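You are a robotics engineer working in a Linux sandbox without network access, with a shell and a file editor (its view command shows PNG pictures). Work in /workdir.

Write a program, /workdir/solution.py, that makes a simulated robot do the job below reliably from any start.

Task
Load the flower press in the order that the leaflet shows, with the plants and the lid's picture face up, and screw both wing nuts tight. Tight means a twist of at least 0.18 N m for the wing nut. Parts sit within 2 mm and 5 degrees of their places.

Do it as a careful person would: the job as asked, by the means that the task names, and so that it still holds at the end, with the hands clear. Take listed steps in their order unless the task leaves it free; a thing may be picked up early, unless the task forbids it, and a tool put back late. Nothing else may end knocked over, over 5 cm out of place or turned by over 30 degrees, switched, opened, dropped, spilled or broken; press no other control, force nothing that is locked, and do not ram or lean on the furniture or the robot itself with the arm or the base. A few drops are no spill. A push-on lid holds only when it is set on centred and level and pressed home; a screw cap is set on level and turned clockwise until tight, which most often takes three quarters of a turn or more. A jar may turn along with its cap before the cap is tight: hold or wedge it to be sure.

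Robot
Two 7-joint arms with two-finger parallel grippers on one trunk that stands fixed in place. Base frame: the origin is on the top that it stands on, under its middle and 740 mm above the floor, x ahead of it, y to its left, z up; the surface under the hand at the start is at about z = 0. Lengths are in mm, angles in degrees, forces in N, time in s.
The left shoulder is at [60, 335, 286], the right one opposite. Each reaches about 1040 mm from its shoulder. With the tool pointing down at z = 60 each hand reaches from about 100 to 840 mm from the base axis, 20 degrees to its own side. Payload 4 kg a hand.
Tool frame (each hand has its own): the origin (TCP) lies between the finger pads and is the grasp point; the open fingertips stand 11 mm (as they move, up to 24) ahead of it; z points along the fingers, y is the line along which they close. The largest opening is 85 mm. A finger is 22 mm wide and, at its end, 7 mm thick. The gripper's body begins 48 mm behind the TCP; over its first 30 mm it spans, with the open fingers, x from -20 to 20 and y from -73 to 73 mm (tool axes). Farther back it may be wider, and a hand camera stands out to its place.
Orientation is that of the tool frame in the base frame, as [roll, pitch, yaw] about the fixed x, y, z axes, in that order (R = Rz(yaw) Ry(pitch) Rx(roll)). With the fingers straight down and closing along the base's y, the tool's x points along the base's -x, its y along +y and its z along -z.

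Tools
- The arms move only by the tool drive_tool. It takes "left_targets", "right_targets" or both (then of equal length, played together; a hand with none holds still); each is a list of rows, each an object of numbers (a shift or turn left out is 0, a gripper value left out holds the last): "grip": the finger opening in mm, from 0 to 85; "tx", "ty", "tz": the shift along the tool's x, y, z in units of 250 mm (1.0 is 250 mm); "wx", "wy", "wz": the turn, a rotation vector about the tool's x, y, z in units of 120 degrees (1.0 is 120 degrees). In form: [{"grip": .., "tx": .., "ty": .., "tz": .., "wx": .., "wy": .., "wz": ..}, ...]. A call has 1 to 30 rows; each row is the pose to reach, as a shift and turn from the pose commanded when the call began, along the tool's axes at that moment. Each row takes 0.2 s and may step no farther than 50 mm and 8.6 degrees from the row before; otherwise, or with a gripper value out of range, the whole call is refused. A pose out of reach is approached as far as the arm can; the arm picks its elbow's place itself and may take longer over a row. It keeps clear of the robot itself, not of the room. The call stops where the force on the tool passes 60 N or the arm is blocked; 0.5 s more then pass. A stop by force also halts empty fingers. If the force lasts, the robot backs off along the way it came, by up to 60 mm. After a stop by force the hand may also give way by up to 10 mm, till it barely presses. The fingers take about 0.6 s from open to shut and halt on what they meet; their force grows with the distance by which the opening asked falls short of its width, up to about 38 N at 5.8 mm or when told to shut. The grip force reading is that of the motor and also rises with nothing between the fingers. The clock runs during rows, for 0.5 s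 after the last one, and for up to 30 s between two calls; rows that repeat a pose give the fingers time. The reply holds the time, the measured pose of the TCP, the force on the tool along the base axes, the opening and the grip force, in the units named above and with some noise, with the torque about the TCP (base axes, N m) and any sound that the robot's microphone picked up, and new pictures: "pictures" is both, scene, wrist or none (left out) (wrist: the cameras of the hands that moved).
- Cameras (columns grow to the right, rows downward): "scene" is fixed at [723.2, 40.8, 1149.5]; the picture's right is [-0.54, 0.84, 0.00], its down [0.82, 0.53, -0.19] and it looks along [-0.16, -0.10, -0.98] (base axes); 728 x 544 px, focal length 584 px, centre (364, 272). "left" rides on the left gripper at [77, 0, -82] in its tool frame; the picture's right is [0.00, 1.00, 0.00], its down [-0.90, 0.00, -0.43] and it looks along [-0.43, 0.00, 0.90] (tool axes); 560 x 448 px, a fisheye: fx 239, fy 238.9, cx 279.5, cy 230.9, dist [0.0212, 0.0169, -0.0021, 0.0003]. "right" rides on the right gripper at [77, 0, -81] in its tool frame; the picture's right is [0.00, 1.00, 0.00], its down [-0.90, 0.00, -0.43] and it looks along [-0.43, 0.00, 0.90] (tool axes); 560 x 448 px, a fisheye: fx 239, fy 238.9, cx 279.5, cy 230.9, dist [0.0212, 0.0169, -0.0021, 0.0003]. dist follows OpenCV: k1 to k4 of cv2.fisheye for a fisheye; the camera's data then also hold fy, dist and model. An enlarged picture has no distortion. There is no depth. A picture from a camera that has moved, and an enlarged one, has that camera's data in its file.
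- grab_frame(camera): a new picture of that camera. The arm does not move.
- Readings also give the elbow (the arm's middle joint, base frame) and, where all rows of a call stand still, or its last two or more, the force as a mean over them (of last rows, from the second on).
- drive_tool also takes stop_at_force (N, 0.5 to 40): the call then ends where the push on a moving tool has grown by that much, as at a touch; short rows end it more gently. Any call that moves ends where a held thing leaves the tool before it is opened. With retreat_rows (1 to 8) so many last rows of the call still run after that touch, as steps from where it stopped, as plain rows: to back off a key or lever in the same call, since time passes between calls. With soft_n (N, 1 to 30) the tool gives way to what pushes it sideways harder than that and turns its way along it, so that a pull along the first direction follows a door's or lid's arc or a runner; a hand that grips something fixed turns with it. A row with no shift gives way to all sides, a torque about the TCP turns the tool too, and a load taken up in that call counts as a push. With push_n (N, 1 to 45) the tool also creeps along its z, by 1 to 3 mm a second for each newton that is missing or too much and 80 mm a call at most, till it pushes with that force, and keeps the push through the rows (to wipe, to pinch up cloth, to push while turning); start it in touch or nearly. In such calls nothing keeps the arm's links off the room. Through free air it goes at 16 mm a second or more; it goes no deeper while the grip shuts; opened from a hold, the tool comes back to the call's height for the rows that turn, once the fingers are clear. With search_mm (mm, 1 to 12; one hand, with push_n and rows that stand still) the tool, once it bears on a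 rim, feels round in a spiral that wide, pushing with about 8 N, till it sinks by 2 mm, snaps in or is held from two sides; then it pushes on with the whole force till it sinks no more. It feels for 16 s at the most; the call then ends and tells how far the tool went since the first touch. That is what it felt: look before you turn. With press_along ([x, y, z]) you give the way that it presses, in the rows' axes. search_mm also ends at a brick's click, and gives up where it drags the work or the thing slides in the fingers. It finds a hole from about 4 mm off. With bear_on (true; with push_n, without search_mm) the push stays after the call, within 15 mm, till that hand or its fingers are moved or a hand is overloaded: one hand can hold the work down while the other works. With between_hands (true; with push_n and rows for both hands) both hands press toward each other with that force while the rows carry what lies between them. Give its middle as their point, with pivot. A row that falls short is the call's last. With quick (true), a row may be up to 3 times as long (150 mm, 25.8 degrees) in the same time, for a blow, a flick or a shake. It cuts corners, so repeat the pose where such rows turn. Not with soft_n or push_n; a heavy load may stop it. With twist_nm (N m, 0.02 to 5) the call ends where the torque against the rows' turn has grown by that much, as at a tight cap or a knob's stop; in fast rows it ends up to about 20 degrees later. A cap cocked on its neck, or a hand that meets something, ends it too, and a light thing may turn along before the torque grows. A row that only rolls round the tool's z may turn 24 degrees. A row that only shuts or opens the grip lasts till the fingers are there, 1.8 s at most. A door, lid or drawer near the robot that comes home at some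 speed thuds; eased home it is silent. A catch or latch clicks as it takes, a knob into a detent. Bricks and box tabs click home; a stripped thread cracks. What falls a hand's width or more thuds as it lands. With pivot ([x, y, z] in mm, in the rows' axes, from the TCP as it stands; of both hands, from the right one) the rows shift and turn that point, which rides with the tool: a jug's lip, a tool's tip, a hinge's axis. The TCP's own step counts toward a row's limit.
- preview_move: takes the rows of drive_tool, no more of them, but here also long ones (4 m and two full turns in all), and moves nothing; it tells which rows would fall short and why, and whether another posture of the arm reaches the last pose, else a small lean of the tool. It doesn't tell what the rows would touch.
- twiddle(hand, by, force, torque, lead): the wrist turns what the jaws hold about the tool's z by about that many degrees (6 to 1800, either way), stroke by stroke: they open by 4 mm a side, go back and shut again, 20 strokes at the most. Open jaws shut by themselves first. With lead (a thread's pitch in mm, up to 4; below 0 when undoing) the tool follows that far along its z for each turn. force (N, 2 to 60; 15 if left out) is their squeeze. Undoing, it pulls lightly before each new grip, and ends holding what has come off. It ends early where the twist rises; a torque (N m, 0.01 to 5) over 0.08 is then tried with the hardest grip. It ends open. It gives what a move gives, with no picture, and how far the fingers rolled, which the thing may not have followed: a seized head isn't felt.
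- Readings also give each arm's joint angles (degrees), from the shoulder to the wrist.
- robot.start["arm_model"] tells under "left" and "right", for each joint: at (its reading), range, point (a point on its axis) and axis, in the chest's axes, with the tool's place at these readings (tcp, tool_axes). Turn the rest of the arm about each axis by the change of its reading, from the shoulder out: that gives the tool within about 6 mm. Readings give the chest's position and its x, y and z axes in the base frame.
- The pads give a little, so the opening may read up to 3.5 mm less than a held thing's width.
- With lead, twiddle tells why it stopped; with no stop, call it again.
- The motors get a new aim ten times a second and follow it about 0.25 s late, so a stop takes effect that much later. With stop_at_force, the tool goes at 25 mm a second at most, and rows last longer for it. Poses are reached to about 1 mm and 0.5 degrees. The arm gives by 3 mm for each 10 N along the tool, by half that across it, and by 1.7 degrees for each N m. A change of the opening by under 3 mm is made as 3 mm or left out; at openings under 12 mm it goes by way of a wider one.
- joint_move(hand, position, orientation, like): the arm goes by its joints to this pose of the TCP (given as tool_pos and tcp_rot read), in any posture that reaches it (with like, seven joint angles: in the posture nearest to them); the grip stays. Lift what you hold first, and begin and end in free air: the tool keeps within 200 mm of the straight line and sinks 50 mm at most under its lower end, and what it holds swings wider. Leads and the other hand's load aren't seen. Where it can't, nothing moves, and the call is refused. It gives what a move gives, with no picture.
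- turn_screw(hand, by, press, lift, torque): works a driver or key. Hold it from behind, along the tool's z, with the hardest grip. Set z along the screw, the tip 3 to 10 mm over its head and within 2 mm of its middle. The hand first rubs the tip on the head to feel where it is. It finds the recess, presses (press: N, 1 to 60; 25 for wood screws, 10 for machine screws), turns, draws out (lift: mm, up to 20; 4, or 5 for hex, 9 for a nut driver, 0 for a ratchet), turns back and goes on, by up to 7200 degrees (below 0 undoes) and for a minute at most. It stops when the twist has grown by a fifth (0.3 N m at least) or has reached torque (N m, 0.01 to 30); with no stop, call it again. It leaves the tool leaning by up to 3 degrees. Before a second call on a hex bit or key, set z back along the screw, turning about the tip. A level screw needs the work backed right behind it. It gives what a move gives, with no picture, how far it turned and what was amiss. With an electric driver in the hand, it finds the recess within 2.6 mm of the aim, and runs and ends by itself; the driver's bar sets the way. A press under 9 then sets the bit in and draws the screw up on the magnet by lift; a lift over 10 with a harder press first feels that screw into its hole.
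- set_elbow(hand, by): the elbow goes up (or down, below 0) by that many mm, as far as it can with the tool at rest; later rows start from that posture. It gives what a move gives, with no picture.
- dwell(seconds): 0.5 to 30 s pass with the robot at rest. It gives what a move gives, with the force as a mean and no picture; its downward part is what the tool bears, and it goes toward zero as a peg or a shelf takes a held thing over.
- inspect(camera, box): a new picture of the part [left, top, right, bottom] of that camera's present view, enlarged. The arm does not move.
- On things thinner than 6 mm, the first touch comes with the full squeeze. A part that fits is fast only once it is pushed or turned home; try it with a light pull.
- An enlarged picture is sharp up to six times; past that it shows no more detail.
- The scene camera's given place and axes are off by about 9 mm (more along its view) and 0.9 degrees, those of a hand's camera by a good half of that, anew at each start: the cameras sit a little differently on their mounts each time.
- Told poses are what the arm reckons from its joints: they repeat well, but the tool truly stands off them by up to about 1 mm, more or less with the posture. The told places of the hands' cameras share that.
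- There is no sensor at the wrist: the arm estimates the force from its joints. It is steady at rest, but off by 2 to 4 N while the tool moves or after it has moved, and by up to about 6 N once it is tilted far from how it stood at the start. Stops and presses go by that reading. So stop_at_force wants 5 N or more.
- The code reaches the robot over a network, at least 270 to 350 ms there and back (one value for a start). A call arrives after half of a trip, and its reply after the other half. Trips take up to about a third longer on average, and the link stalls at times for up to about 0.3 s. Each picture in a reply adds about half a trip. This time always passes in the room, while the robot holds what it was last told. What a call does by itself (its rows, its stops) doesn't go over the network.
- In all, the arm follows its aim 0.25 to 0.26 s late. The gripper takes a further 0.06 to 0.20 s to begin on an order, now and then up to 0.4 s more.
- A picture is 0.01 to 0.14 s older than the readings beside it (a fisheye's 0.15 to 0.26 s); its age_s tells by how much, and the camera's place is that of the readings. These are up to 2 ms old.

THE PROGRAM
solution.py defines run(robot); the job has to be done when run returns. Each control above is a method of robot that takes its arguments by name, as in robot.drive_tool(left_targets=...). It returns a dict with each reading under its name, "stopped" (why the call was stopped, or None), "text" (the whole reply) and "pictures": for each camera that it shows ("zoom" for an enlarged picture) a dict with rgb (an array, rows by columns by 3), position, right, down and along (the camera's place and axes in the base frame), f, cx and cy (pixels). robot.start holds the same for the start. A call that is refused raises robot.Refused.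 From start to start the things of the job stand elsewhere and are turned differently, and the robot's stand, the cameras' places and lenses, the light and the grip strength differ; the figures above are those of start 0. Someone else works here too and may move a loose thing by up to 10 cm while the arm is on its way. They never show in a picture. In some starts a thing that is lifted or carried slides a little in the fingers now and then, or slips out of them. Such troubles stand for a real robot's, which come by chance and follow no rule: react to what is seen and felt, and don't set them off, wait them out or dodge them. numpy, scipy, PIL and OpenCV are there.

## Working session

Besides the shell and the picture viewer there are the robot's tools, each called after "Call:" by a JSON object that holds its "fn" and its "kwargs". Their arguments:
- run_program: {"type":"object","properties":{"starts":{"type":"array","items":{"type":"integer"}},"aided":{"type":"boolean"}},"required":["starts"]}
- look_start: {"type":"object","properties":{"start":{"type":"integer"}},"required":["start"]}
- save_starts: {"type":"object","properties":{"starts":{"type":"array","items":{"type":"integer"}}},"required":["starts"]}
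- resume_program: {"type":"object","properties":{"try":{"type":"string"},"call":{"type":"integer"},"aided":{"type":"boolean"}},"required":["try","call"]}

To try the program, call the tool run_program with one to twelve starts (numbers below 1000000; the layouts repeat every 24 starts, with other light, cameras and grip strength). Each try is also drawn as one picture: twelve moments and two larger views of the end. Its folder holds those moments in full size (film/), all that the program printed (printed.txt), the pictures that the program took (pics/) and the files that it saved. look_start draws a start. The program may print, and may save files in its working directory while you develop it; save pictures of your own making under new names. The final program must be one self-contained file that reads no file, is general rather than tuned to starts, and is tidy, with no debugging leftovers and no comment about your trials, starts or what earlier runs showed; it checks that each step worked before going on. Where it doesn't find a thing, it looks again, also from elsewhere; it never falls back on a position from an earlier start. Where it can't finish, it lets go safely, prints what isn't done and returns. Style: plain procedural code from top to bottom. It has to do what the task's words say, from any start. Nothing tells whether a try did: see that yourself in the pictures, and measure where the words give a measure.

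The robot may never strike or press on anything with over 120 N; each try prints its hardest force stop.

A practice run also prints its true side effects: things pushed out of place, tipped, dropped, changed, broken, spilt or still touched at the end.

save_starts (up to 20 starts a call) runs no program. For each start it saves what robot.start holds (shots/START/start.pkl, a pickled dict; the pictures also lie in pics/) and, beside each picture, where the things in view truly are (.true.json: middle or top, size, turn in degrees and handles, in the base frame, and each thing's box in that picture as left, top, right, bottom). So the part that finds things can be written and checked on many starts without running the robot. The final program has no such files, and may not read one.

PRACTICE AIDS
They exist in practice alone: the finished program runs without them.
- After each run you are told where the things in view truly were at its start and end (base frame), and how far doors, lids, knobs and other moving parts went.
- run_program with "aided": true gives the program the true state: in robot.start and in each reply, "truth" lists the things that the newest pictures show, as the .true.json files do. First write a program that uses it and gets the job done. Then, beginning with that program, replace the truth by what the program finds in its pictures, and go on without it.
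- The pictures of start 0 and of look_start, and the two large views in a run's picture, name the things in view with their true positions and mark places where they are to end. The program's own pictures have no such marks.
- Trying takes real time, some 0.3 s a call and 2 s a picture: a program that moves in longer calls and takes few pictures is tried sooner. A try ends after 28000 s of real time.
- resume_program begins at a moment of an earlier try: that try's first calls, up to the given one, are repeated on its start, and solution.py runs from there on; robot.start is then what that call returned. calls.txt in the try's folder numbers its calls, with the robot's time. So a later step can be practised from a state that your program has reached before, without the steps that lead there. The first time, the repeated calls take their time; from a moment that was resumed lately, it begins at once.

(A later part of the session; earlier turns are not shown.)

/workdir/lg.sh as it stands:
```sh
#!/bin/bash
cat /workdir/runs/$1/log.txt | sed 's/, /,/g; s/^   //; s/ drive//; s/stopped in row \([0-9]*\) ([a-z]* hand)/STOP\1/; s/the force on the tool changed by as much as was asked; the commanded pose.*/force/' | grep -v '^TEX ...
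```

```bash
cd /workdir; cat parts/76_washer.py parts/72_small.py
```

```text
# ---------------------------------------------------------------- putting washers and nuts on the bolts

def end_for(hand):
    """The end of the press that lies on a hand's side."""
    return int(SIDE[hand] * np.sign(state["press"][1][1, 0]))


def sight_bolt(hand, z):
    """Find the bolt on the hand's side afresh, from straight over it. Tells whether it was found."""
    end, axes, laden = end_for(hand), facing(hand, 90), gripping(hand)
    for attempt in range(4):
        travel(hand, camera_over(hand, bolt_tip(end), axes, z), z, step=25)
        if laden and not gripping(hand):
            break
        tip = find_bolt(hand, bolt_tip(end), 14)
        if tip is not None:
            state["press"] = (state["press"][0] + tip - bolt_tip(end), state["press"][1])
            return True
        if state["holding"]:
            break
        search_press(hand, axes, attempt)
    return False


def over_bolt(hand, held, yaw, rise):
    """The tool pose that puts a held part upright over the bolt on the hand's side."""
    axis = -held[1][:, 2]
    axes = facing(hand, yaw) @ turn(unit(np.cross(axis, Z)) * lean(axis))
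    return state["tip"] + rise * Z - axes @ held[0], axes


def line_up(hand, kind, held, yaw, offset=0.0):
    """Bring a held part to just over its bolt, by sight of both. Gives its pose in the tool, or None."""
    state["tip"] = bolt_tip(end_for(hand))
    travel(hand, over_bolt(hand, held, yaw, 27), 100, step=25)
    held = held_part(hand, kind, held)
    tip = None if held is None else find_bolt(hand, state["tip"], 4)
    if tip is None:
        return None
    state["tip"] = tip + offset
    move(hand, over_bolt(hand, held, yaw, 8), step=10)
    settle(hand, over_bolt(hand, held, yaw, 3), 0.45)
    return held if gripping(hand) else None


def washer_seated(hand):
    """The height of the washer on the hand's bolt over its place, or None if there is none."""
    tip = find_bolt(hand, bolt_tip(end_for(hand)))
    if tip is None:
        return None
    view = zoom(hand, at_height(tip, LID_TOP + 4), 26)
    fits = [fit_part("washer", [view], (at_height(tip, LID_TOP + rise), np.eye(3)), spread=(0.3, 0.3, 2, 8, 8, 1))
            for rise in (0, 2.5, 5, 7.5)]
    pose, match = max(fits, key=lambda fit: fit[1])
    keep("washer on", view, pose, "washer")
    say("washer on", pose[0] - at_height(tip, LID_TOP), lean(pose[1][:, 2]), match)
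    return pose[0][2] - LID_TOP if match > 0.38 and flat_gap(pose[0], tip) < 2 else None


def thread_washer(hand, held):
    """Lower a held washer over its bolt and let it go on the lid."""
    carry_in(hand)
    for offset in (0.0, 0.7 * Y, -0.7 * Y, 0.7 * X, -0.7 * X):
        if not gripping(hand) or not sight_bolt(hand, 100):
            return False
        lined = line_up(hand, "washer", held, 90, offset)
        if lined is None:
            continue
        lowest = place(state["pose"][hand], np.vstack([fingertip_corners(2 * WASHER_R), lined[0]]))[:, 2].min()
        move(hand, raised(state["aim"][hand], LID_TOP + 1.0 - lowest), step=2, stop_at_force=6)
        held = held_part(hand, "washer", lined) or lined
        foot = place(state["pose"][hand], held[0])
        say("washer foot", foot - state["tip"])
        if foot[2] < BOLT_TOP - 3.5:
            let_go(hand, 32, 30)
            return True
        move(hand, raised(state["aim"][hand], 25), step=8)
    return False


def washer_grasp(hand, pose, ground):
    """The best way to take a washer across, down its axis, and whether the fingers go on to the ground."""
    axis, on_post = pose[1][:, 2], abs(pose[0][2] - BLOCK_TOP) < 2.5
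    tilt = turn(unit(np.cross(Z, axis)) * lean(axis)) if lean(axis) > 6 else np.eye(3)
    options = []
    for yaw, offset in product(range(-90, 170, 15), (0, -6, 6)):
        axes = tilt @ facing(hand, yaw)
        grasp, depth = deepest(pose[0] - offset * axes[:, 0], axes, 2 * WASHER_R, ground, -0.5)
        cost = min(-depth, 3) - depth / 10 + 5 * abs(axes[2, 1]) + abs(offset) / 12 + abs(yaw - 90) / 300
        options.append((cost, backed_off(grasp, -3 * on_post), not on_post))
    return best_option(options)


def add_washer(hand):
    """Put a washer on the bolt on a hand's side, trying again after a miss or a slip."""
    near = None
    for _ in range(10):
        found = find_part(hand, "washer", near)
        if found is None:
            return False
        pose, views = found
        near = pose[0]
        if flat_gap(pose[0], bolt_tip(end_for(hand))) > 4:
            grasp, touch = washer_grasp(hand, pose, ground_round("washer", pose, views))
            held = take_part(hand, "washer", pose, grasp, 2 * WASHER_R, touch)
            if held is None:
                continue
            if not thread_washer(hand, held):
                put_back(hand)
            near = state["pose"][hand][0]
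        if flat_gap(near, bolt_tip(end_for(hand))) < 30:
            travel(hand, (at_height(bolt_tip(end_for(hand)), 105), facing(hand, 90)), 105, grip=45)
            if washer_seated(hand) is not None:
                return True
    return False

# ---------------------------------------------------------------- finding washers and nuts
# Their frames have the origin in the middle of the foot and z along the hole; a nut's x runs along its wings.

def part_model(kind):
    """A washer or nut as convex solids (outward normals with distances) and points along its sharp edges."""
    radius, height = (HUB_R, HUB_H) if kind == "nut" else (WASHER_R, WASHER_H)
    solids = [(np.vstack([ring(np.zeros(3), 1.0, 16)[0], Z, -Z]), np.r_[np.full(16, radius), height, 0])]
    lines = [ring(z * Z, r, int(4.8 * r)) for z in (0, height) for r in (radius, 4.1)]
    if kind == "nut":
        corners = np.array([[x, WING_Y, z] for x, z in WING])
        runs = np.roll(corners, -1, axis=0) - corners
        normals = unit(np.cross(Y, runs))
        distances = np.r_[(normals * corners).sum(axis=1), WING_Y, WING_Y]
        solids += [(np.vstack([normals * [side, 1, 1], Y, -Y]), distances) for side in (1, -1)]
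        for corner, run in zip(corners, runs):
            count = int(np.linalg.norm(run) / 1.3) + 1
            points = corner + (np.arange(count)[:, None] + 0.5) / count * run
            for mirror in ((1, 1, 1), (1, -1, 1), (-1, 1, 1), (-1, -1, 1)):
                lines.append((points * mirror, np.tile(unit(run) * mirror, (count, 1))))
    return {"solids": solids, "radius": radius, "height": height,
            "points": np.vstack([line[0] for line in lines]), "tangents": np.vstack([line[1] for line in lines])}


def part_edges(kind, view, pose):
    """The points and tangents of the edges that a view shows of a part, in the part's frame."""
    model, eye = state["models"][kind], local(pose, camera_pose(view)[0])
    flanks = np.array([side * model["radius"] * unit(np.cross(Z, eye)) + z * Z
                       for side in (1, -1) for z in np.arange(1, model["height"], 1.2)])
    points = np.vstack([model["points"], flanks])
    tangents = np.vstack([model["tangents"], np.tile(Z, (len(flanks), 1))])
    visible = np.ones(len(points), bool)
    for normals, distances in model["solids"]:
        room, rate = distances - 0.1 - points @ normals.T, (eye - points) @ normals.T
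        reach = room / np.where(np.abs(rate) < 1e-9, 1e-9, rate)
        visible &= np.where(rate < 0, reach, 0).max(axis=1, initial=0) >= np.where(rate >= 0, reach, 1).min(axis=1)
    return points[visible], tangents[visible]


def middle_of(kind, pose):
    return place(pose, MIDDLE[kind] * Z)


def shrunk(view, point, scale):
    """An enlarged picture brought to about that many pixels for each mm at a point."""
    factor = min(1.0, scale * np.linalg.norm(point - camera_pose(view)[0]) / view["f"][0])
    size = np.round(np.array(view["rgb"].shape[1::-1]) * factor).astype(int)
    factor = size / view["rgb"].shape[1::-1]
    rgb = cv2.resize(view["rgb"], size.tolist(), interpolation=cv2.INTER_AREA)
    return dict(view, rgb=rgb, f=view["f"] * factor, c=(view["c"] + 0.5) * factor - 0.5)


def attitudes(kind, upright):
    """The ways in which a part may stand and, unless it is known to be upright, lie or lean."""
    if kind == "washer":
        return [np.eye(3)] + [turn(yaw * Z) @ turn(tilt * X) for yaw in range(0, 360, 30) for tilt in (15, 30, 45)]
    lying = [turn(yaw * Z) @ turn(tilt * X) @ turn(roll * Z) for yaw in range(0, 360, 12)
             for tilt in (55, 75, 92, 112, 130) for roll in (-18, 0, 18)]
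    rolled = [turn(yaw * Z) @ turn(tilt * X) @ turn(roll * Z) for yaw in range(0, 360, 15)
              for tilt in (70, 92, 114) for roll in (-60, -38, 38, 60, 90)]
    steep = [turn(yaw * Z) @ turn(tilt * X) @ turn(roll * Z) for yaw in range(0, 360, 30)
             for tilt in (28, 155) for roll in range(0, 180, 20)]
    return [turn(yaw * Z) for yaw in range(0, 180, 6)] + ([] if upright else lying + rolled + steep)


def guess_parts(kind, views, centre, reach, rises, upright):
    """Slide a part over the pictures in every attitude. Gives scores and poses, the best first."""
    views = [shrunk(view, centre, 2.0) for view in views]
    maps = [np.array([cv2.GaussianBlur(cv2.dilate(layer, np.ones((2, 2))), (0, 0), 0.7) for layer in edge_maps(view, 0.7)])
            for view in views]
    steps = np.arange(-reach, reach + 0.1, 0.6)
    places = centre + np.stack(np.meshgrid(steps, steps, rises), axis=-1).reshape(-1, len(rises), 3)
    shifts = [(project(view, places) - project(view, centre)).astype(np.float32) for view in views]
    found = []
    for axes in attitudes(kind, upright):
        pose, total = (centre - MIDDLE[kind] * axes[:, 2], axes), 0
        for view, layers, shift in zip(views, maps, shifts):
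            points, tangents = part_edges(kind, view, pose)
            span = int(np.abs(shift).max()) + 1
            total = total + sample(shift_scores(view, layers, place(pose, points), tangents @ axes.T, span), shift + span)
        best = np.unravel_index(np.argmax(total), total.shape)
        found.append((total[best] / len(views), (pose[0] + places[best] - centre, axes)))
    return sorted(found, key=lambda item: -item[0])


def part_match(kind, view, pose):
    """How clearly a picture shows edges where a part in that pose has them (0 to 1)."""
    view = shrunk(view, pose[0], 4.0)
    points, tangents = part_edges(kind, view, pose)
    shown = ~behind_gripper(view, place(pose, points))
    if shown.sum() < 15:
        return 0.0
    scores = shift_scores(view, edge_maps(view, 0.8), place(pose, points[shown]), tangents[shown] @ pose[1].T, 1, True)
    return float(scores.max())


def fit_part(kind, views, pose, reaches=(1.8, 1.2, 0.8, 0.5), spread=(5, 5, 5, 20, 20, 20), frame=np.eye(3)):
    """Fit a part's edges to pictures; spread bounds its shift and turn in a frame. Gives its pose and its match."""
    middle = (middle_of(kind, pose), pose[1])
    scales = [view["f"][0] / np.linalg.norm(middle[0] - camera_pose(view)[0]) for view in views]
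    step = np.zeros(6 + 2 * len(views))

    def pose_at(x):
        return compose(nudge(middle, np.r_[frame @ x[:3], frame @ x[3:6]]), (-MIDDLE[kind] * Z, np.eye(3)))

    def slipped(x):
        """Each picture may be off by a little, as the arm is."""
        return [dict(view, c=view["c"] + scale * slip) for view, scale, slip in zip(views, scales, x[6:].reshape(-1, 2))]

    def residuals(x):
        errors = [misfit(dict(edges, view=view), pose_at(x), 0.0) / edges["scale"] for edges, view in zip(found, slipped(x))]
        return np.r_[np.arcsinh(np.concatenate(errors) / 0.2), x[:6] / spread, (x[:6] / spread) ** 2, x[6:] / VIEW_SLIP]

    for reach in reaches:
        found, pose = [], pose_at(step)
        for view in slipped(step):
            points, tangents = part_edges(kind, view, pose)
            pixels, across, scale, _, good = find_edges(view, place(pose, points), tangents @ pose[1].T, reach, 1.0)
            found.append({"points": points[good], "pixels": pixels[good], "across": across[good], "scale": scale[good]})
        if sum(len(edges["points"]) for edges in found) < 15:
            return pose, 0.0
        step = least_squares(residuals, step, loss="soft_l1", x_scale=np.r_[1, 1, 1, 5, 5, 5, np.ones(len(step) - 6)],
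                             max_nfev=12).x
    pose = pose_at(step)
    match = float(np.mean([part_match(kind, view, pose) for view in slipped(step)]))
    middle = middle_of(kind, pose)
    rates = np.vstack([(project(view, middle + frame.T) - project(view, middle)).T / scale for view, scale in zip(views, scales)])
    shift = np.linalg.solve(rates.T @ rates + np.diag((0.1 / np.array(spread[:3])) ** 2), rates.T @ step[6:])
    return (pose[0] + frame @ shift, pose[1]), match


def part_in(kind, views, centre, reach, rises, upright=False):
    """The pose of the part that enlarged pictures of one place show, and how well it matches."""
    fits, tried = [], []
    for _, pose in guess_parts(kind, views, centre, reach, rises, upright):
        if len(fits) < 5 and all(pose_gap(pose, other)[0] > 4 or pose_gap(pose, other)[1] > 20 for other in tried):
            tried.append(pose)
            fits.append(fit_part(kind, views, pose))
    pose = max(fits, key=lambda fit: fit[1])[0]
    if len(views) > 1:
        axes = turn(heading(pose[1][:, 0]) * Z) if lean(pose[1][:, 2]) < 12 else pose[1]
        fits += [fit_part(kind, views, (pose[0] + rise * Z, axes), (1.2, 0.8, 0.5)) for rise in (-1.2, 0, 1.2)]
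    return max(fits, key=lambda fit: fit[1])


def clutter(view, centre, size):
    """Places where a picture shows edges of all directions, as a small part has them; the clearest first."""
    rgb, seen, points = plane_view(view, (at_height(centre, 12), np.eye(3)), size, 1.0)
    seen = cv2.erode((seen & ~behind_gripper(view, points)).astype(np.uint8), np.ones((21, 21)))
    maps = edge_maps({"rgb": 60 * np.log(rgb + 25)}, 0.8)
    strength = [cv2.GaussianBlur(np.maximum(layer - 0.15, 0), (0, 0), 7) for layer in maps]
    score = np.sort(strength, axis=0)[:4].mean(axis=0) * seen
    rows, columns = np.nonzero((score > 0.02) & (score == cv2.dilate(score, np.ones((21, 21)))))
    return points[rows, columns][np.argsort(-score[rows, columns])]


def over_lid(point, margin=0.0):
    x, y, _ = local(state["press"], point)
    return abs(x) < PLATE[0] / 2 + margin and abs(y) < PLATE[1] / 2 + margin


def is_fitted(kind, point):
    return any(flat_gap(point, bolt_tip(end)) < 24 for end in state["fitted"][kind])


def measure_part(hand, kind, centre):
    """Look at a part closely from four sides. Gives its pose and the pictures, or None."""
    axes = facing(hand, 90)
    z = 105 if over_lid(centre, 130) else 78
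    for _ in range(2):
        views = []
        for x, y in ((0, 0), (15, 65), (15, -65), (70, 0)):
            travel(hand, camera_over(hand, centre + axes @ [x, y, 0], axes, z), z, grip=85)
            views.append(zoom(hand, centre, 36))
        pose, match = part_in(kind, views, centre, 9, np.arange(-10.5, 10.6, 1.5))
        keep("part", views, pose, kind)
        say("part", kind, middle_of(kind, pose), lean(pose[1][:, 2]), 90 - lean(pose[1][:, 0]), match)
        if match > 0.4:
            return None if is_fitted(kind, pose[0]) else (pose, views)
        pose, match = part_in(kind, views[:1], centre, 16, [0.0])
        if match < 0.36:
            break
        centre = middle_of(kind, pose)
    return None


def spot_part(hand, kind, x, y):
    """Look down from a height and try the likely places round there. Gives what measure_part gives."""
    travel(hand, (np.array([max(x + 40, 400), y, 165.0]), facing(hand, 165)), 130, grip=85)
    view = look(hand)
    keep("spot", view)
    eye, places, on_lid = camera_pose(view)[0], [], []
    for point in clutter(view, np.array([x, y, 0]), (300, 380)):
        high = eye + (point - eye) * (eye[2] - LID_TOP - 5) / (eye[2] - point[2])
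        if over_lid(high):
            on_lid.append(high)
        elif point[0] > 335 or abs(point[1]) > 290:
            places.append(point)
    likely = []
    for point in places[:5] + on_lid[:6] + places[5:8]:
        if not is_fitted(kind, point):
            close = zoom(hand, point, 36)
            pose, match = part_in(kind, [close], point, 12, [0.0])
            keep("try", close, pose, kind)
            say("  try", kind, point, match)
            if match > 0.36:
                likely.append((match, at_height(middle_of(kind, pose), point[2])))
            if match > 0.5:
                break
    for _, centre in sorted(likely, key=lambda item: -item[0])[:3]:
        found = measure_part(hand, kind, centre)
        if found is not None:
            return found
    return None


def find_part(hand, kind, near):
    """A loose washer or nut: first where it was last seen, then over the hand's side of the table."""
    park(OTHER[hand])
    stations = [(x, y * SIDE[hand]) for x, y in ((520, 400), (380, 420), (630, 400), (540, 200), (400, 170),
                                                 (500, 0), (620, 0), (500, 540), (500, -150))]
    for x, y in ([] if near is None else [near[:2]]) + stations:
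        found = spot_part(hand, kind, x, y)
        if found is not None:
            return found
    return None
```

```bash
cd /workdir; ./lg.sh 032_start110 200 | grep -n -E "washer on|bolt|line|inhand" | head -20; ./lg.sh 032_start110 200 | awk '/washer/ && !s {s=1} s' | head -60
```

```text
13:[18 35s] bolt [-0.25  0.46  0.  ] 0.7
15:[20 37s] bolt [0.07 0.54 0.  ] 0.62
17:[22 40s] bolt [-0.11  0.06  0.  ] 0.53
19:[24 42s] bolt [-0.37  0.36  0.  ] 0.75
30:[39 72s] bolt [ 0.07 -0.18  0.  ] 0.68
32:[41 75s] bolt [ 0.72 -0.72  0.  ] 0.69
34:[43 77s] bolt [0.65 0.06 0.  ] 0.71
36:[45 80s] bolt [0.06 0.15 0.  ] 0.79
72:[83 144s] bolt [0.59 0.14 0.  ] 0.76
74:[85 147s] bolt [0.39 0.38 0.  ] 0.75
91:[101 166s] bolt [ 0.3  -0.65  0.  ] 0.6
92:[102 166s] bolt [-0.18 -0.17  0.  ] 0.76
103:[113 185s] bolt [-0.03 -0.08  0.  ] 0.75
105:[115 188s] bolt [ 0.04 -0.11  0.  ] 0.76
121:[130 205s] bolt [ 0.45 -0.42  0.  ] 0.61
122:[131 205s] bolt [0.45 0.27 0.  ] 0.72
139:[150 239s] bolt [-0.09  0.27  0.  ] 0.77
141:[152 242s] bolt [0.52 0.45 0.  ] 0.76
154:[164 256s] bolt [ 0.52 -0.53  0.  ] 0.63
155:[165 256s] bolt [ 0.01 -0.35  0.  ] 0.73
[377 578s]   try washer [499. 448.  12.] 0.28
[378 578s]   try washer [533. 455.  12.] 0.72
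#379 l [543.7,545.0,77.6] [179.9,-0.2,-89.8] F[1.0,-1.9,-0.9] M[0.26,0.26,-0.04] w85.2/0.0 J[-22,44,4,87,-4,50,117]  
#381 l [478.3,529.4,78.0] [179.9,-0.1,-89.9] F[1.1,-1.6,-0.5] M[0.24,0.18,-0.01] w85.2/0.0 J[-24,37,3,101,-3,42,118]  
#383 l [609.3,529.5,77.2] [179.8,-0.2,-89.9] F[-0.3,0.5,-0.5] M[-0.11,-0.07,-0.08] w85.2/0.1 J[-18,50,4,73,-4,58,113]  
#385 l [544.2,474.6,77.4] [179.9,-0.1,-89.9] F[0.7,-0.8,-0.7] M[0.08,0.14,-0.08] w85.2/0.1 J[-15,41,4,92,-3,47,110]  
[386 590s] part washer [542.17 457.94  19.02] 2.58 -2.48 0.71
#387 l [542.7,458.8,84.4] [179.9,-0.1,-89.8] F[0.4,0.0,-0.9] M[0.06,0.08,-0.1] w28.5/0.0 J[-13,40,4,93,-3,47,108]  
#388 l [542.3,458.5,63.4] [179.9,-0.1,-89.8] F[0.3,-1.6,1.5] M[0.14,0.09,-0.01] w28.5/0.0 J[-13,42,3,94,-3,44,108]  
[389 598s] check washer [ 0.12 -0.22 -0.02] 0.67
#390 l [542.5,457.7,55.3] [179.9,-0.2,-89.9] F[-0.2,-1.5,0.1] M[0.13,-0.02,0.01] w28.5/0.0 J[-12,43,5,94,-5,43,109]  
#391 l [542.3,458.2,55.3] [179.9,-0.1,-89.8] F[0.0,-1.5,0.2] M[0.17,0.01,0.02] w28.5/0.0 J[-12,43,5,94,-5,43,109]  
#392 l [542.2,458.1,56.3] [-179.8,0.2,-89.8] F[1.5,-1.1,-1.3] M[0.03,0.24,0.01] w28.5/0.0 J[-12,42,5,95,-5,43,109]  
#393 l [542.2,457.7,40.5] [-179.8,0.2,-89.8] F[1.0,-1.5,-0.2] M[0.08,0.17,0.04] w28.5/0.1 J[-12,44,4,95,-5,40,109] {'stop_at_force': 6} 
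[393 605s] reached [-0.    0.02 -0.61]
#394 l [542.3,457.8,40.7] [-179.7,0.2,-89.8] F[1.0,-1.4,0.0] M[0.07,0.14,0.05] w20.1/43.5 J[-12,44,4,95,-5,40,109]  
#395 l [542.6,458.0,54.2] [-179.8,0.2,-89.8] F[-0.6,-1.5,-1.5] M[0.11,-0.08,-0.07] w20.1/43.0 J[-12,43,4,95,-4,42,108]  
#396 l [410.4,244.6,65.6] [-179.9,0.0,-89.8] F[0.3,-1.7,-0.8] M[0.26,0.07,-0.05] w20.1/42.9 J[18,30,6,122,-6,29,82]  
#397 l [410.0,244.3,99.4] [-179.9,0.0,-89.8] F[0.7,-1.1,-0.4] M[0.1,0.14,-0.1] w20.1/42.9 J[18,25,6,120,-5,35,81]  
[398 613s] bolt [-0.09  0.    0.  ] 0.59
#399 l [410.5,160.2,109.5] [-177.6,0.3,-89.6] F[1.0,0.1,-0.7] M[-0.02,0.33,-0.01] w20.1/42.7 J[32,26,7,116,-3,36,66]  
[400 615s]   firm 0.75
[400 615s] inhand washer [-0.45  0.53 23.  ] [-0.53  0.47 -0.  ] [0.31 0.23 1.15] 0.75
[401 615s] bolt [0.69 0.01 0.  ] 0.36
#402 l [409.8,245.0,99.6] [179.9,0.0,-89.7] F[0.7,-1.9,0.4] M[0.25,0.18,0.05] w20.1/42.6 J[19,25,7,120,-5,35,81]  
[403 619s] bolt [ 0.27 -0.32  0.  ] 0.59
#404 l [410.9,160.0,110.3] [-177.8,0.5,-89.5] F[0.0,-0.2,-1.3] M[-0.06,0.03,-0.03] w20.1/42.4 J[32,26,7,116,-3,37,66]  
[405 621s]   firm 0.71
[405 621s] inhand washer [-0.42  0.65 23.  ] [-0.49  0.59 -0.  ] [0.33 0.25 1.3 ] 0.71
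[406 621s] bolt [ 0.12 -4.28  0.  ] 0.33
#407 l [410.2,244.3,100.1] [-179.9,0.2,-89.6] F[0.7,-2.5,-1.0] M[0.34,0.06,-0.07] w20.1/42.9 J[18,25,6,120,-4,35,80]  
[408 625s] bolt [0.09 0.32 0.  ] 0.61
#409 l [410.5,160.1,109.9] [-177.6,0.6,-90.0] F[0.4,-1.4,-1.0] M[0.21,0.1,0.06] w20.1/42.3 J[33,26,8,116,-3,37,66]  
[410 627s]   firm 0.72
[410 627s] inhand washer [-0.51  0.34 23.  ] [-0.59  0.28 -0.  ] [0.31 0.22 1.66] 0.72
[411 627s] bolt [ 0.16 -4.19  0.  ] 0.32
#412 l [410.5,244.5,99.7] [-179.9,0.1,-89.7] F[0.9,-2.4,-1.0] M[0.32,0.15,-0.03] w20.1/42.8 J[18,25,6,120,-4,35,80]  
[413 631s] bolt [-0.18 -0.08  0.  ] 0.57
#414 l [411.0,160.3,110.4] [-177.7,0.3,-89.5] F[-1.0,-0.2,-1.2] M[0.02,-0.04,-0.05] w20.1/43.3 J[33,26,8,116,-4,37,67]  
[415 633s]   firm 0.64
[415 633s] inhand washer [-0.18  0.37 23.  ] [-0.25  0.31  0.  ] [0.33 0.25 1.94] 0.64
[416 633s] bolt [ 0.46 -0.08  0.  ] 0.54
#417 l [411.8,160.1,90.6] [-177.9,0.6,-89.5] F[1.6,-0.8,0.5] M[0.11,0.33,0.04] w20.1/43.2 J[32,28,8,116,-4,34,67]  
#418 l [412.1,160.3,85.8] [-177.9,0.6,-89.5] F[0.6,-2.1,-0.7] M[0.32,0.15,0.03] w20.1/43.0 J[32,29,7,117,-4,33,67]  
#419 l [411.3,159.6,85.8] [-177.9,0.6,-90.0] F[1.4,-1.5,0.0] M[0.19,0.29,0.05] w20.1/42.9 J[32,29,7,117,-4,33,67]  
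#420 l [410.1,160.4,87.0] [-177.6,1.0,-90.0] F[0.9,-2.0,-0.8] M[0.28,0.2,-0.01] w20.1/42.9 J[33,29,8,117,-3,33,67]  
#421 l [410.2,160.7,85.5] [-178.0,0.6,-90.0] F[-0.1,-1.5,-0.2] M[0.17,0.07,0.04] w20.1/42.6 J[32,29,7,117,-4,33,67]  
#422 l [410.8,159.6,85.4] [-178.0,0.6,-90.1] F[-0.1,-1.4,0.0] M[0.11,0.09,0.07] w20.1/42.5 J[32,29,7,117,-4,33,67]  
#423 l [410.3,160.0,76.8] [-178.0,0.6,-90.0] F[1.1,-1.4,0.8] M[0.09,0.2,0.11] w20.1/43.4 J[32,30,7,117,-4,31,67] {'stop_at_force': 6} 
[424 645s]   firm 0.64
[424 645s] inhand washer [ 0.04  0.88 23.  ] [0.21 0.51 0.  ] [0.22 0.11 0.22] 0.64
[424 645s] washer foot [-0.51 -0.42 -6.22]
#425 l [410.3,159.9,76.9] [-177.6,1.0,-90.0] F[-0.1,-2.0,1.0] M[0.22,0.05,0.1] w31.6/0.0 J[33,30,7,118,-3,31,67]  
#426 l [410.3,159.8,106.7] [-177.6,1.0,-90.1] F[0.2,-1.2,-1.6] M[0.16,0.06,0.03] w31.6/0.1 J[33,26,8,116,-2,36,66]  
#427 l [411.4,160.6,105.3] [-179.9,0.1,-89.6] F[-0.7,-0.6,-1.0] M[0.05,-0.1,0.04] w45.0/0.2 J[30,27,6,114,-4,39,68]  
[428 650s] bolt [ 0.23 -0.18  0.  ] 0.34
#429 l [452.2,160.2,165.6] [-179.8,0.2,-164.8] F[-1.2,-1.2,-0.5] M[0.17,-0.06,-0.11] w85.2/0.1 J[14,26,-13,102,7,52,135]  
[431 654s]   try washer [380.3 156.8  12. ] 0.35
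[432 654s]   try washer [409.3 264.8  12. ] 0.26
[433 654s]   try washer [492.3 265.8  12. ] 0.24
```

```bash
cd /workdir; cat parts/65_press.py; cat tmp/t7.py | head -70; python3 tmp/t7.py 032_start110 398 470 5 0.6 bolt,"washer on"
```

```text
# ---------------------------------------------------------------- finding the press

def bolt_tip(end):
    return at_height(place(state["press"], end * BOLT_X * X), BOLT_TOP)


def bolt_edges(tip, eye):
    """The edges that the end of a bolt shows: its flat top, its chamfer and the sides of its shank."""
    flat, flat_tangents = ring(tip, 2.0, 24)
    rim, rim_tangents = ring(tip - 1.5 * Z, 3.0, 32)
    away = unit(at_height(tip - eye, 0))
    outer = (rim - tip) @ away > -0.5
    shank = np.array([tip + side * 3 * np.cross(Z, away) - depth * Z for side in (1, -1) for depth in np.arange(2.5, 7)])
    return (np.vstack([flat, rim[outer], shank]),
            np.vstack([flat_tangents, rim_tangents[outer], np.tile(Z, (len(shank), 1))]))


def find_bolt(hand, guess, reach=6):
    view = zoom(hand, guess, reach + 8)
    tip, score = best_shift(view, *bolt_edges(guess, camera_pose(view)[0]), guess, reach)
    keep("bolt", view, guess, tip)
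    say("bolt", tip - guess, score)
    return tip if score > 0.44 else None


def camera_over(hand, point, axes, z):
    """The tool pose at height z that puts its camera straight over a point."""
    return at_height(point - axes @ camera_seat(hand), z), axes


def camera_seat(hand):
    return place(state["seat"][hand], state["mount"][hand][:3])


def stack_height():
    return BASE_TOP + sum(THICK[kind] for kind in state["stack"])


def press_in(view, centre, reach):
    """The press in one picture, by the outline of what lies on top of it, or None."""
    top = state["stack"][-1] if state["stack"] else "base"
    best, least = None, 0.9
    for guess in rectangles(view, centre, reach, stack_height(), BASE if len(state["stack"]) < 4 else PLATE):
        pose, support = fit_plate([view], guess, top, (5, 3, 1.5), tilt=0.5, height=1.0)
        rim, _, _ = plane_view(view, pose, (BASE[0] + 16, BASE[1] + 70), 0.5)
        doubt = 1 - support + 1 - np.mean(is_mat(rim[:, [0, -1]]))
        doubt += any(flat_gap(plate["pose"][0], pose[0]) < 10 for plate in state["plates"])
        say("  press?", pose[0], support, doubt)
        if doubt < least:
            best, least = pose, doubt
    if best is None:
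        return None
    yaw = heading(state["press"][1][:, 0])
    return at_height(best[0], BASE_TOP), turn((yaw + wrap(heading(best[1][:, 0]) - yaw, 180)) * Z)


def search_press(hand, axes, attempt):
    """Look for the press from higher up, past whatever the hand holds."""
    press = state["press"]
    side = (1, -1)[attempt % 2] * np.sign(press[1][0, 1])
    target = place(press, [40 * np.sign(axes[:, 0] @ press[1][:, 0]), 130 * side, 0])
    target[0] = max(target[0], 370)
    travel(hand, camera_over(hand, target, axes, 190 + 20 * attempt), 110)
    view = look(hand)
    keep("search", view)
    state["press"] = press_in(view, press[0], 160) or press


def measure_press(hand, axes, z, aside):
    """Find both bolt tips past a held plate, with the tool turned so and the camera that far to their side."""
    for attempt in range(4):
        press = state["press"]
        toward = np.sign(axes[:, 0] @ press[1][:, 0])
        beside = aside * press[1][:, 1] * np.sign(press[1][0, 1]) * (1, -1)[attempt // 2]
        tips = {}
        for end in (-toward, toward):
            travel(hand, camera_over(hand, bolt_tip(end) + beside, axes, z), z, step=30)
            if not gripping(hand):
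                return False
            tips[end] = find_bolt(hand, bolt_tip(end))
            if tips[end] is None:
                break
        else:
            say("spacing", np.linalg.norm(tips[1] - tips[-1]))
            if abs(np.linalg.norm(tips[1] - tips[-1]) - 2 * BOLT_X) < 1.6:
                state["press"] = (at_height((tips[1] + tips[-1]) / 2, BASE_TOP), turn(heading(tips[1] - tips[-1]) * Z))
                return True
        search_press(hand, axes, attempt)
    return False

from dev import *
K=load(sys.argv[1]); ims=[];lab=[]
lo,hi=int(sys.argv[2]),int(sys.argv[3])
for i,k in enumerate(K):
    if not lo<=k[1]<=hi: continue
    if len(sys.argv)>6 and k[0] not in sys.argv[6].split(','): continue
    a=use(k)
    if k[0]=='bolt':
        ims.append(dots(a[0],bolt_edges(a[2],camera_pose(a[0])[0])[0])); lab.append(f'{k[0]} #{k[1]}'); continue
    for t in a:
        for v in (t if isinstance(t,list) else [t]):
            if isinstance(v,dict) and 'rgb' in v: ims.append(u8(v)); lab.append(f'{k[0]} #{k[1]}')
mont(ims,'tmp/m.png',int(sys.argv[4]),float(sys.argv[5]),lab)
```

View /workdir/tmp/m.png

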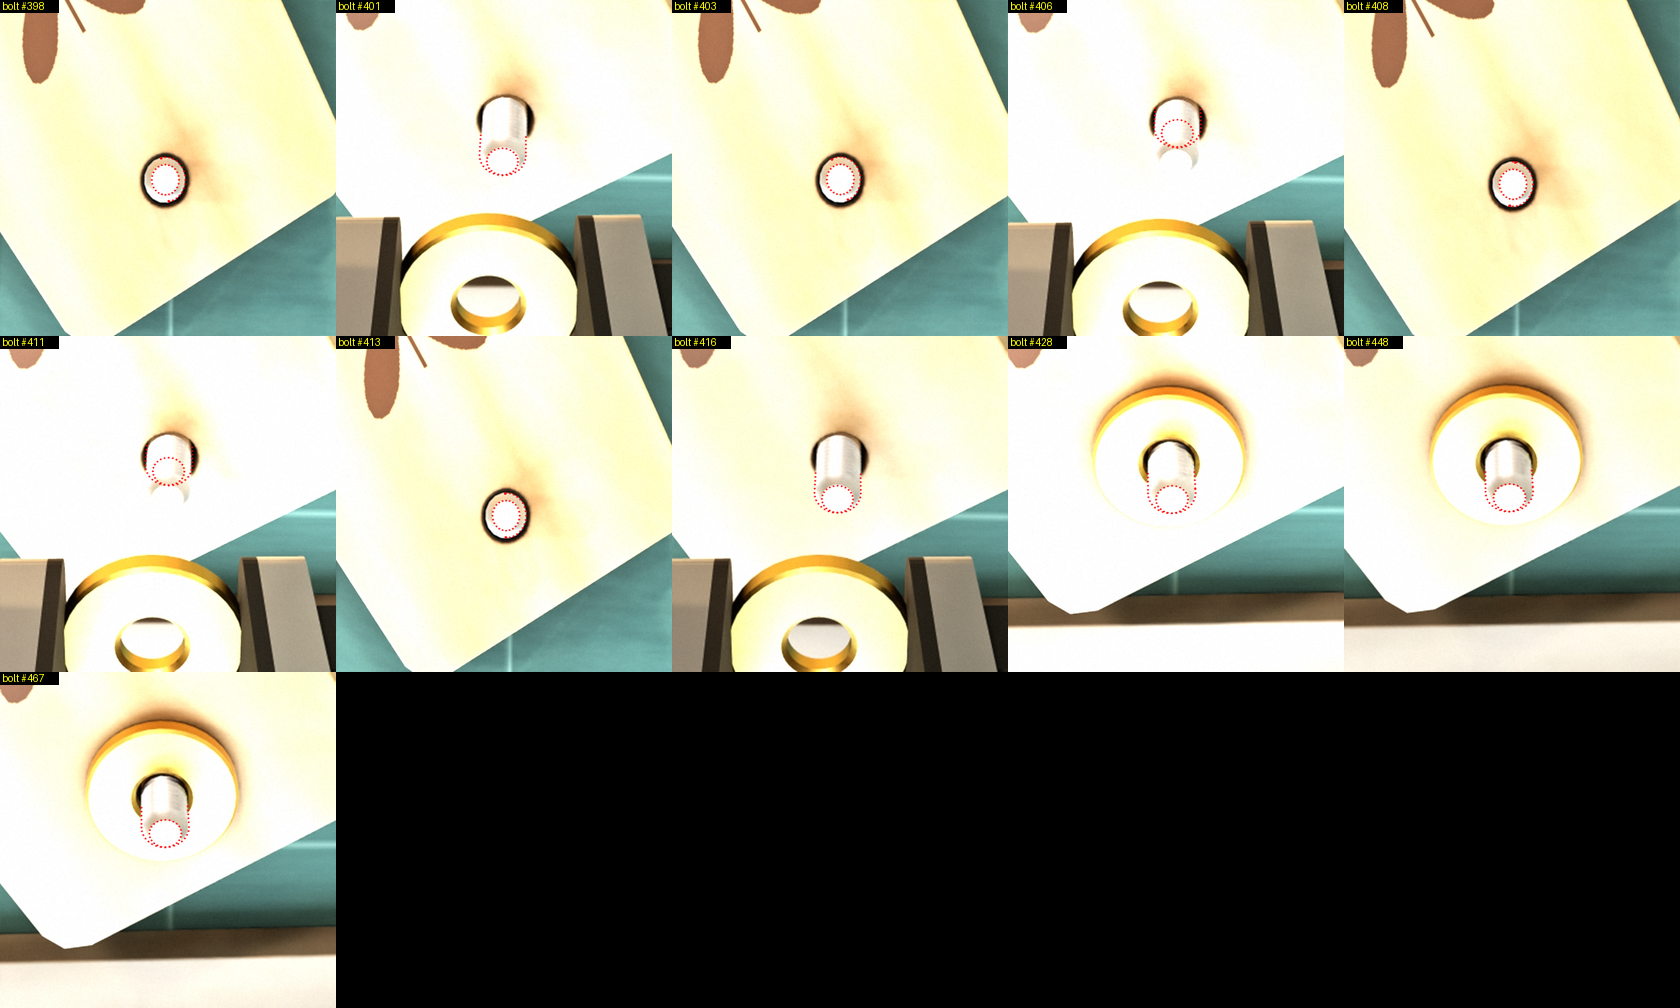

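```bash
cd /workdir; cat parts/45_look.py | sed -n 1,163p
```

```text
def look(hand):
    view = make_view(state["robot"].grab_frame(camera=hand)["pictures"][hand], hand)
    return dict(view, width=state["width"].get(hand))


def lens_now(hand):
    """A view without a picture of where the hand's camera is now."""
    return dict(state["lens"][hand], told=compose(state["pose"][hand], state["seat"][hand]))


def zoom(hand, point, radius):
    """An enlarged picture of the given radius round a point."""
    lens = lens_now(hand)
    half = max(radius * lens["f"][0] / np.linalg.norm(point - camera_pose(lens)[0]), 20)
    size = np.array(lens["rgb"].shape[1::-1])
    half = min(half, size[1] / 2 - 1)
    middle = np.clip(project(lens, point), half, size - half)
    box = [int(round(value)) for value in (*(middle - half), *(middle + half))]
    view = make_view(state["robot"].inspect(camera=hand, box=box)["pictures"]["zoom"], hand)
    return dict(view, width=state["width"][hand])


def tool_pose(view):
    return compose(view["told"], invert(state["seat"][view["hand"]]))


def behind_gripper(view, points):
    """Which points the hand's own fingers and body hide from its camera."""
    hidden = np.zeros(points.shape[:-1], bool)
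    if view.get("width") is None:
        return hidden
    tool = tool_pose(view)
    eye, points = local(tool, camera_pose(view)[0]), local(tool, points)
    half, tip = view["width"] / 2, tip_reach(view["width"])
    for plane in (20, 13, 6, 0, -6, -13, -20):
        share = (plane - eye[0]) / np.minimum(points[..., 0] - eye[0], -1e-6)
        y = np.abs(eye[1] + share * (points[..., 1] - eye[1]))
        z = eye[2] + share * (points[..., 2] - eye[2])
        inner = 8 + (half - 8) * (z + 50) / (tip + 14)
        solid = (z < tip - 34) & (y < half + 36) & ((y > inner) | (z < -50))
        if abs(plane) < 15:
            solid |= (z < tip + 2) & (y > half - 1.5) & (y < half + 15)
        hidden |= solid & (share < 1)
    return hidden


def find_edges(view, points, tangents, reach, darker=0.5):
    """The strongest edge across each point of an anticlockwise outline; one with a dark inside counts by darker."""
    pixels = project(view, points)
    along = unit(project(view, points + 0.1 * tangents) - pixels)
    across = np.column_stack([-along[:, 1], along[:, 0]])
    scale = view["f"][0] / np.linalg.norm(points - camera_pose(view)[0], axis=1)
    span = np.maximum(reach * scale, 2.0)
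    offsets = np.linspace(-1, 1, 41) * span[:, None]
    line = pixels[:, None] + offsets[..., None] * across[:, None]
    change = sum(sample(view["rgb"], line + (shift * along - 0.9 * across)[:, None])
                 - sample(view["rgb"], line + (shift * along + 0.9 * across)[:, None]) for shift in (-1.5, 0, 1.5)) / 3
    strength = np.linalg.norm(change, axis=2) * np.where(change.sum(axis=2) > 0, 1.0, darker)
    rows, best = np.arange(len(points)), np.argmax(strength[:, 1:-1], axis=1) + 1
    before, peak, after = strength[rows, best - 1], strength[rows, best], strength[rows, best + 1]
    offset = offsets[rows, best] + span / 40 * np.clip((before - after) / np.minimum(before - 2 * peak + after, -1e-6), -1, 1)
    visible = in_picture(view, pixels, span + 3) & ~behind_gripper(view, points)
    good = visible & (peak > 8) & (peak >= before) & (peak >= after)
    return pixels + offset[:, None] * across, across, scale, visible, good


def plate_outline(kind, eye):
    """Points and tangents of a plate's silhouette as seen from eye; the origin is the middle of its top."""
    size = BASE if kind == "base" else PLATE
    points, tangents = [], []
    for outward, half, length, gap in ((X, size[0], size[1], 1.5), (Y, size[1], size[0], 3.0)):
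        for normal in (outward, -outward):
            tangent = np.cross(Z, normal)
            runs = np.arange(9 - length / 2, length / 2 - 8.9, gap)
            depth = THICK[kind] if eye @ normal > half / 2 else 0.0
            points.append(normal * half / 2 + runs[:, None] * tangent - depth * Z)
            tangents.append(np.tile(tangent, (len(runs), 1)))
    return np.vstack(points), np.vstack(tangents)


def outline_edges(view, pose, kind, reach):
    points, tangents = plate_outline(kind, local(pose, camera_pose(view)[0]))
    pixels, across, scale, visible, good = find_edges(view, place(pose, points), tangents @ pose[1].T, reach)
    sides = np.argmax(tangents @ np.array([X, Y, -X, -Y]).T, axis=1)
    return {"view": view, "points": points[good], "pixels": pixels[good], "across": across[good],
            "scale": scale[good], "sides": sides[good], "visible": np.bincount(sides[visible], minlength=4)}


def misfit(edges, pose, swell, mount=None):
    """Pixel distances of found edges from the model; bright things look larger by swell."""
    model = project(edges["view"], place(pose, edges["points"]), mount)
    return ((model - edges["pixels"]) * edges["across"]).sum(axis=1) + swell


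def fit_plate(views, pose, kind, reaches=(6, 3, 1.5, 0.8), tilt=5.0, height=10.0):
    """Fit a plate's outline to pictures. Gives its pose and the share of the outline that was found."""
    spread = np.array([30, 30, height, tilt, tilt, 20, 0.15])
    step = np.zeros(7)
    for reach in reaches:
        found = [outline_edges(view, nudge(pose, step), kind, reach) for view in views]
        if sum(len(edges["points"]) for edges in found) < 25:
            return pose, 0.0

        def residuals(x):
            errors = np.concatenate([misfit(edges, nudge(pose, x), x[6]) for edges in found])
            return np.r_[np.arcsinh(errors / 0.5), x / spread]

        step = least_squares(residuals, step, loss="soft_l1", x_scale=np.minimum(spread, 1), max_nfev=25).x
    pose = nudge(pose, step)
    close = sum(np.bincount(edges["sides"], np.abs(misfit(edges, pose, step[6])) < np.maximum(0.8, 0.3 * edges["scale"]), 4)
                for edges in found)
    visible = sum(edges["visible"] for edges in found)
    worst = np.min(close / np.maximum(visible, 1), where=visible > 8, initial=1.0)
    return pose, 0.65 * close.sum() / max(visible.sum(), 1) + 0.35 * worst


def edge_maps(view, blur):
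    """For eight directions, how clearly each pixel lies on an edge across that direction (0 to 1)."""
    image = cv2.GaussianBlur(view["rgb"], (0, 0), blur)
    dx, dy = (cv2.Sobel(image, cv2.CV_32F, *order) * (blur / 3.2) for order in ((1, 0), (0, 1)))
    xx, xy, yy = (dx * dx).sum(axis=2), (dx * dy).sum(axis=2), (dy * dy).sum(axis=2)
    size = np.sqrt(xx + yy)
    direction = 0.5 * np.arctan2(2 * xy, xx - yy)
    clear = size / (size + 14)
    return np.array([clear * np.cos(direction - k * np.pi / 8) ** 8 for k in range(8)], np.float32)


def shift_scores(view, maps, points, tangents, reach, even=False):
    """How well a model's edges fit for each shift of up to reach pixels; with even, all directions count alike."""
    pixels = project(view, points)
    along = project(view, points + 0.1 * tangents) - pixels
    bins = np.round(np.arctan2(along[:, 0], -along[:, 1]) * 8 / np.pi).astype(int) % 8
    usable = in_picture(view, pixels, reach + 1)
    weights = 1 / np.maximum(np.bincount(bins, minlength=8), 4) if even else np.ones(8)
    total = np.zeros((2 * reach + 1, 2 * reach + 1), np.float32)
    for k, (column, row) in zip(bins[usable], np.round(pixels[usable]).astype(int)):
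        total += float(weights[k]) * maps[k, row - reach:row + reach + 1, column - reach:column + reach + 1]
    return total / float(weights[bins].sum())


def on_plane(view, pixel, z):
    """The point at height z that a pixel of an enlarged picture shows."""
    eye, axes = camera_pose(view)
    ray = axes @ np.append((pixel - view["c"]) / view["f"], 1.0)
    return eye + ray * (z - eye[2]) / ray[2]


def ring(centre, radius, count):
    angles = np.arange(count) * 2 * np.pi / count
    outward = np.column_stack([np.cos(angles), np.sin(angles), np.zeros(count)])
    return centre + radius * outward, np.cross(Z, outward)


def best_shift(view, points, tangents, centre, reach):
    """Slide a level model over an enlarged picture. Gives where its centre fits best, and how well."""
    scale = view["f"][0] / np.linalg.norm(centre - camera_pose(view)[0])
    span = int(reach * scale)
    scores = shift_scores(view, edge_maps(view, max(0.12 * scale, 1.0)), points, tangents, span)
    scores = cv2.GaussianBlur(scores, (0, 0), 0.06 * scale)
    row, column = np.unravel_index(np.argmax(scores), scores.shape)
    return on_plane(view, project(view, centre) + [column - span, row - span], centre[2]), float(scores.max())
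```

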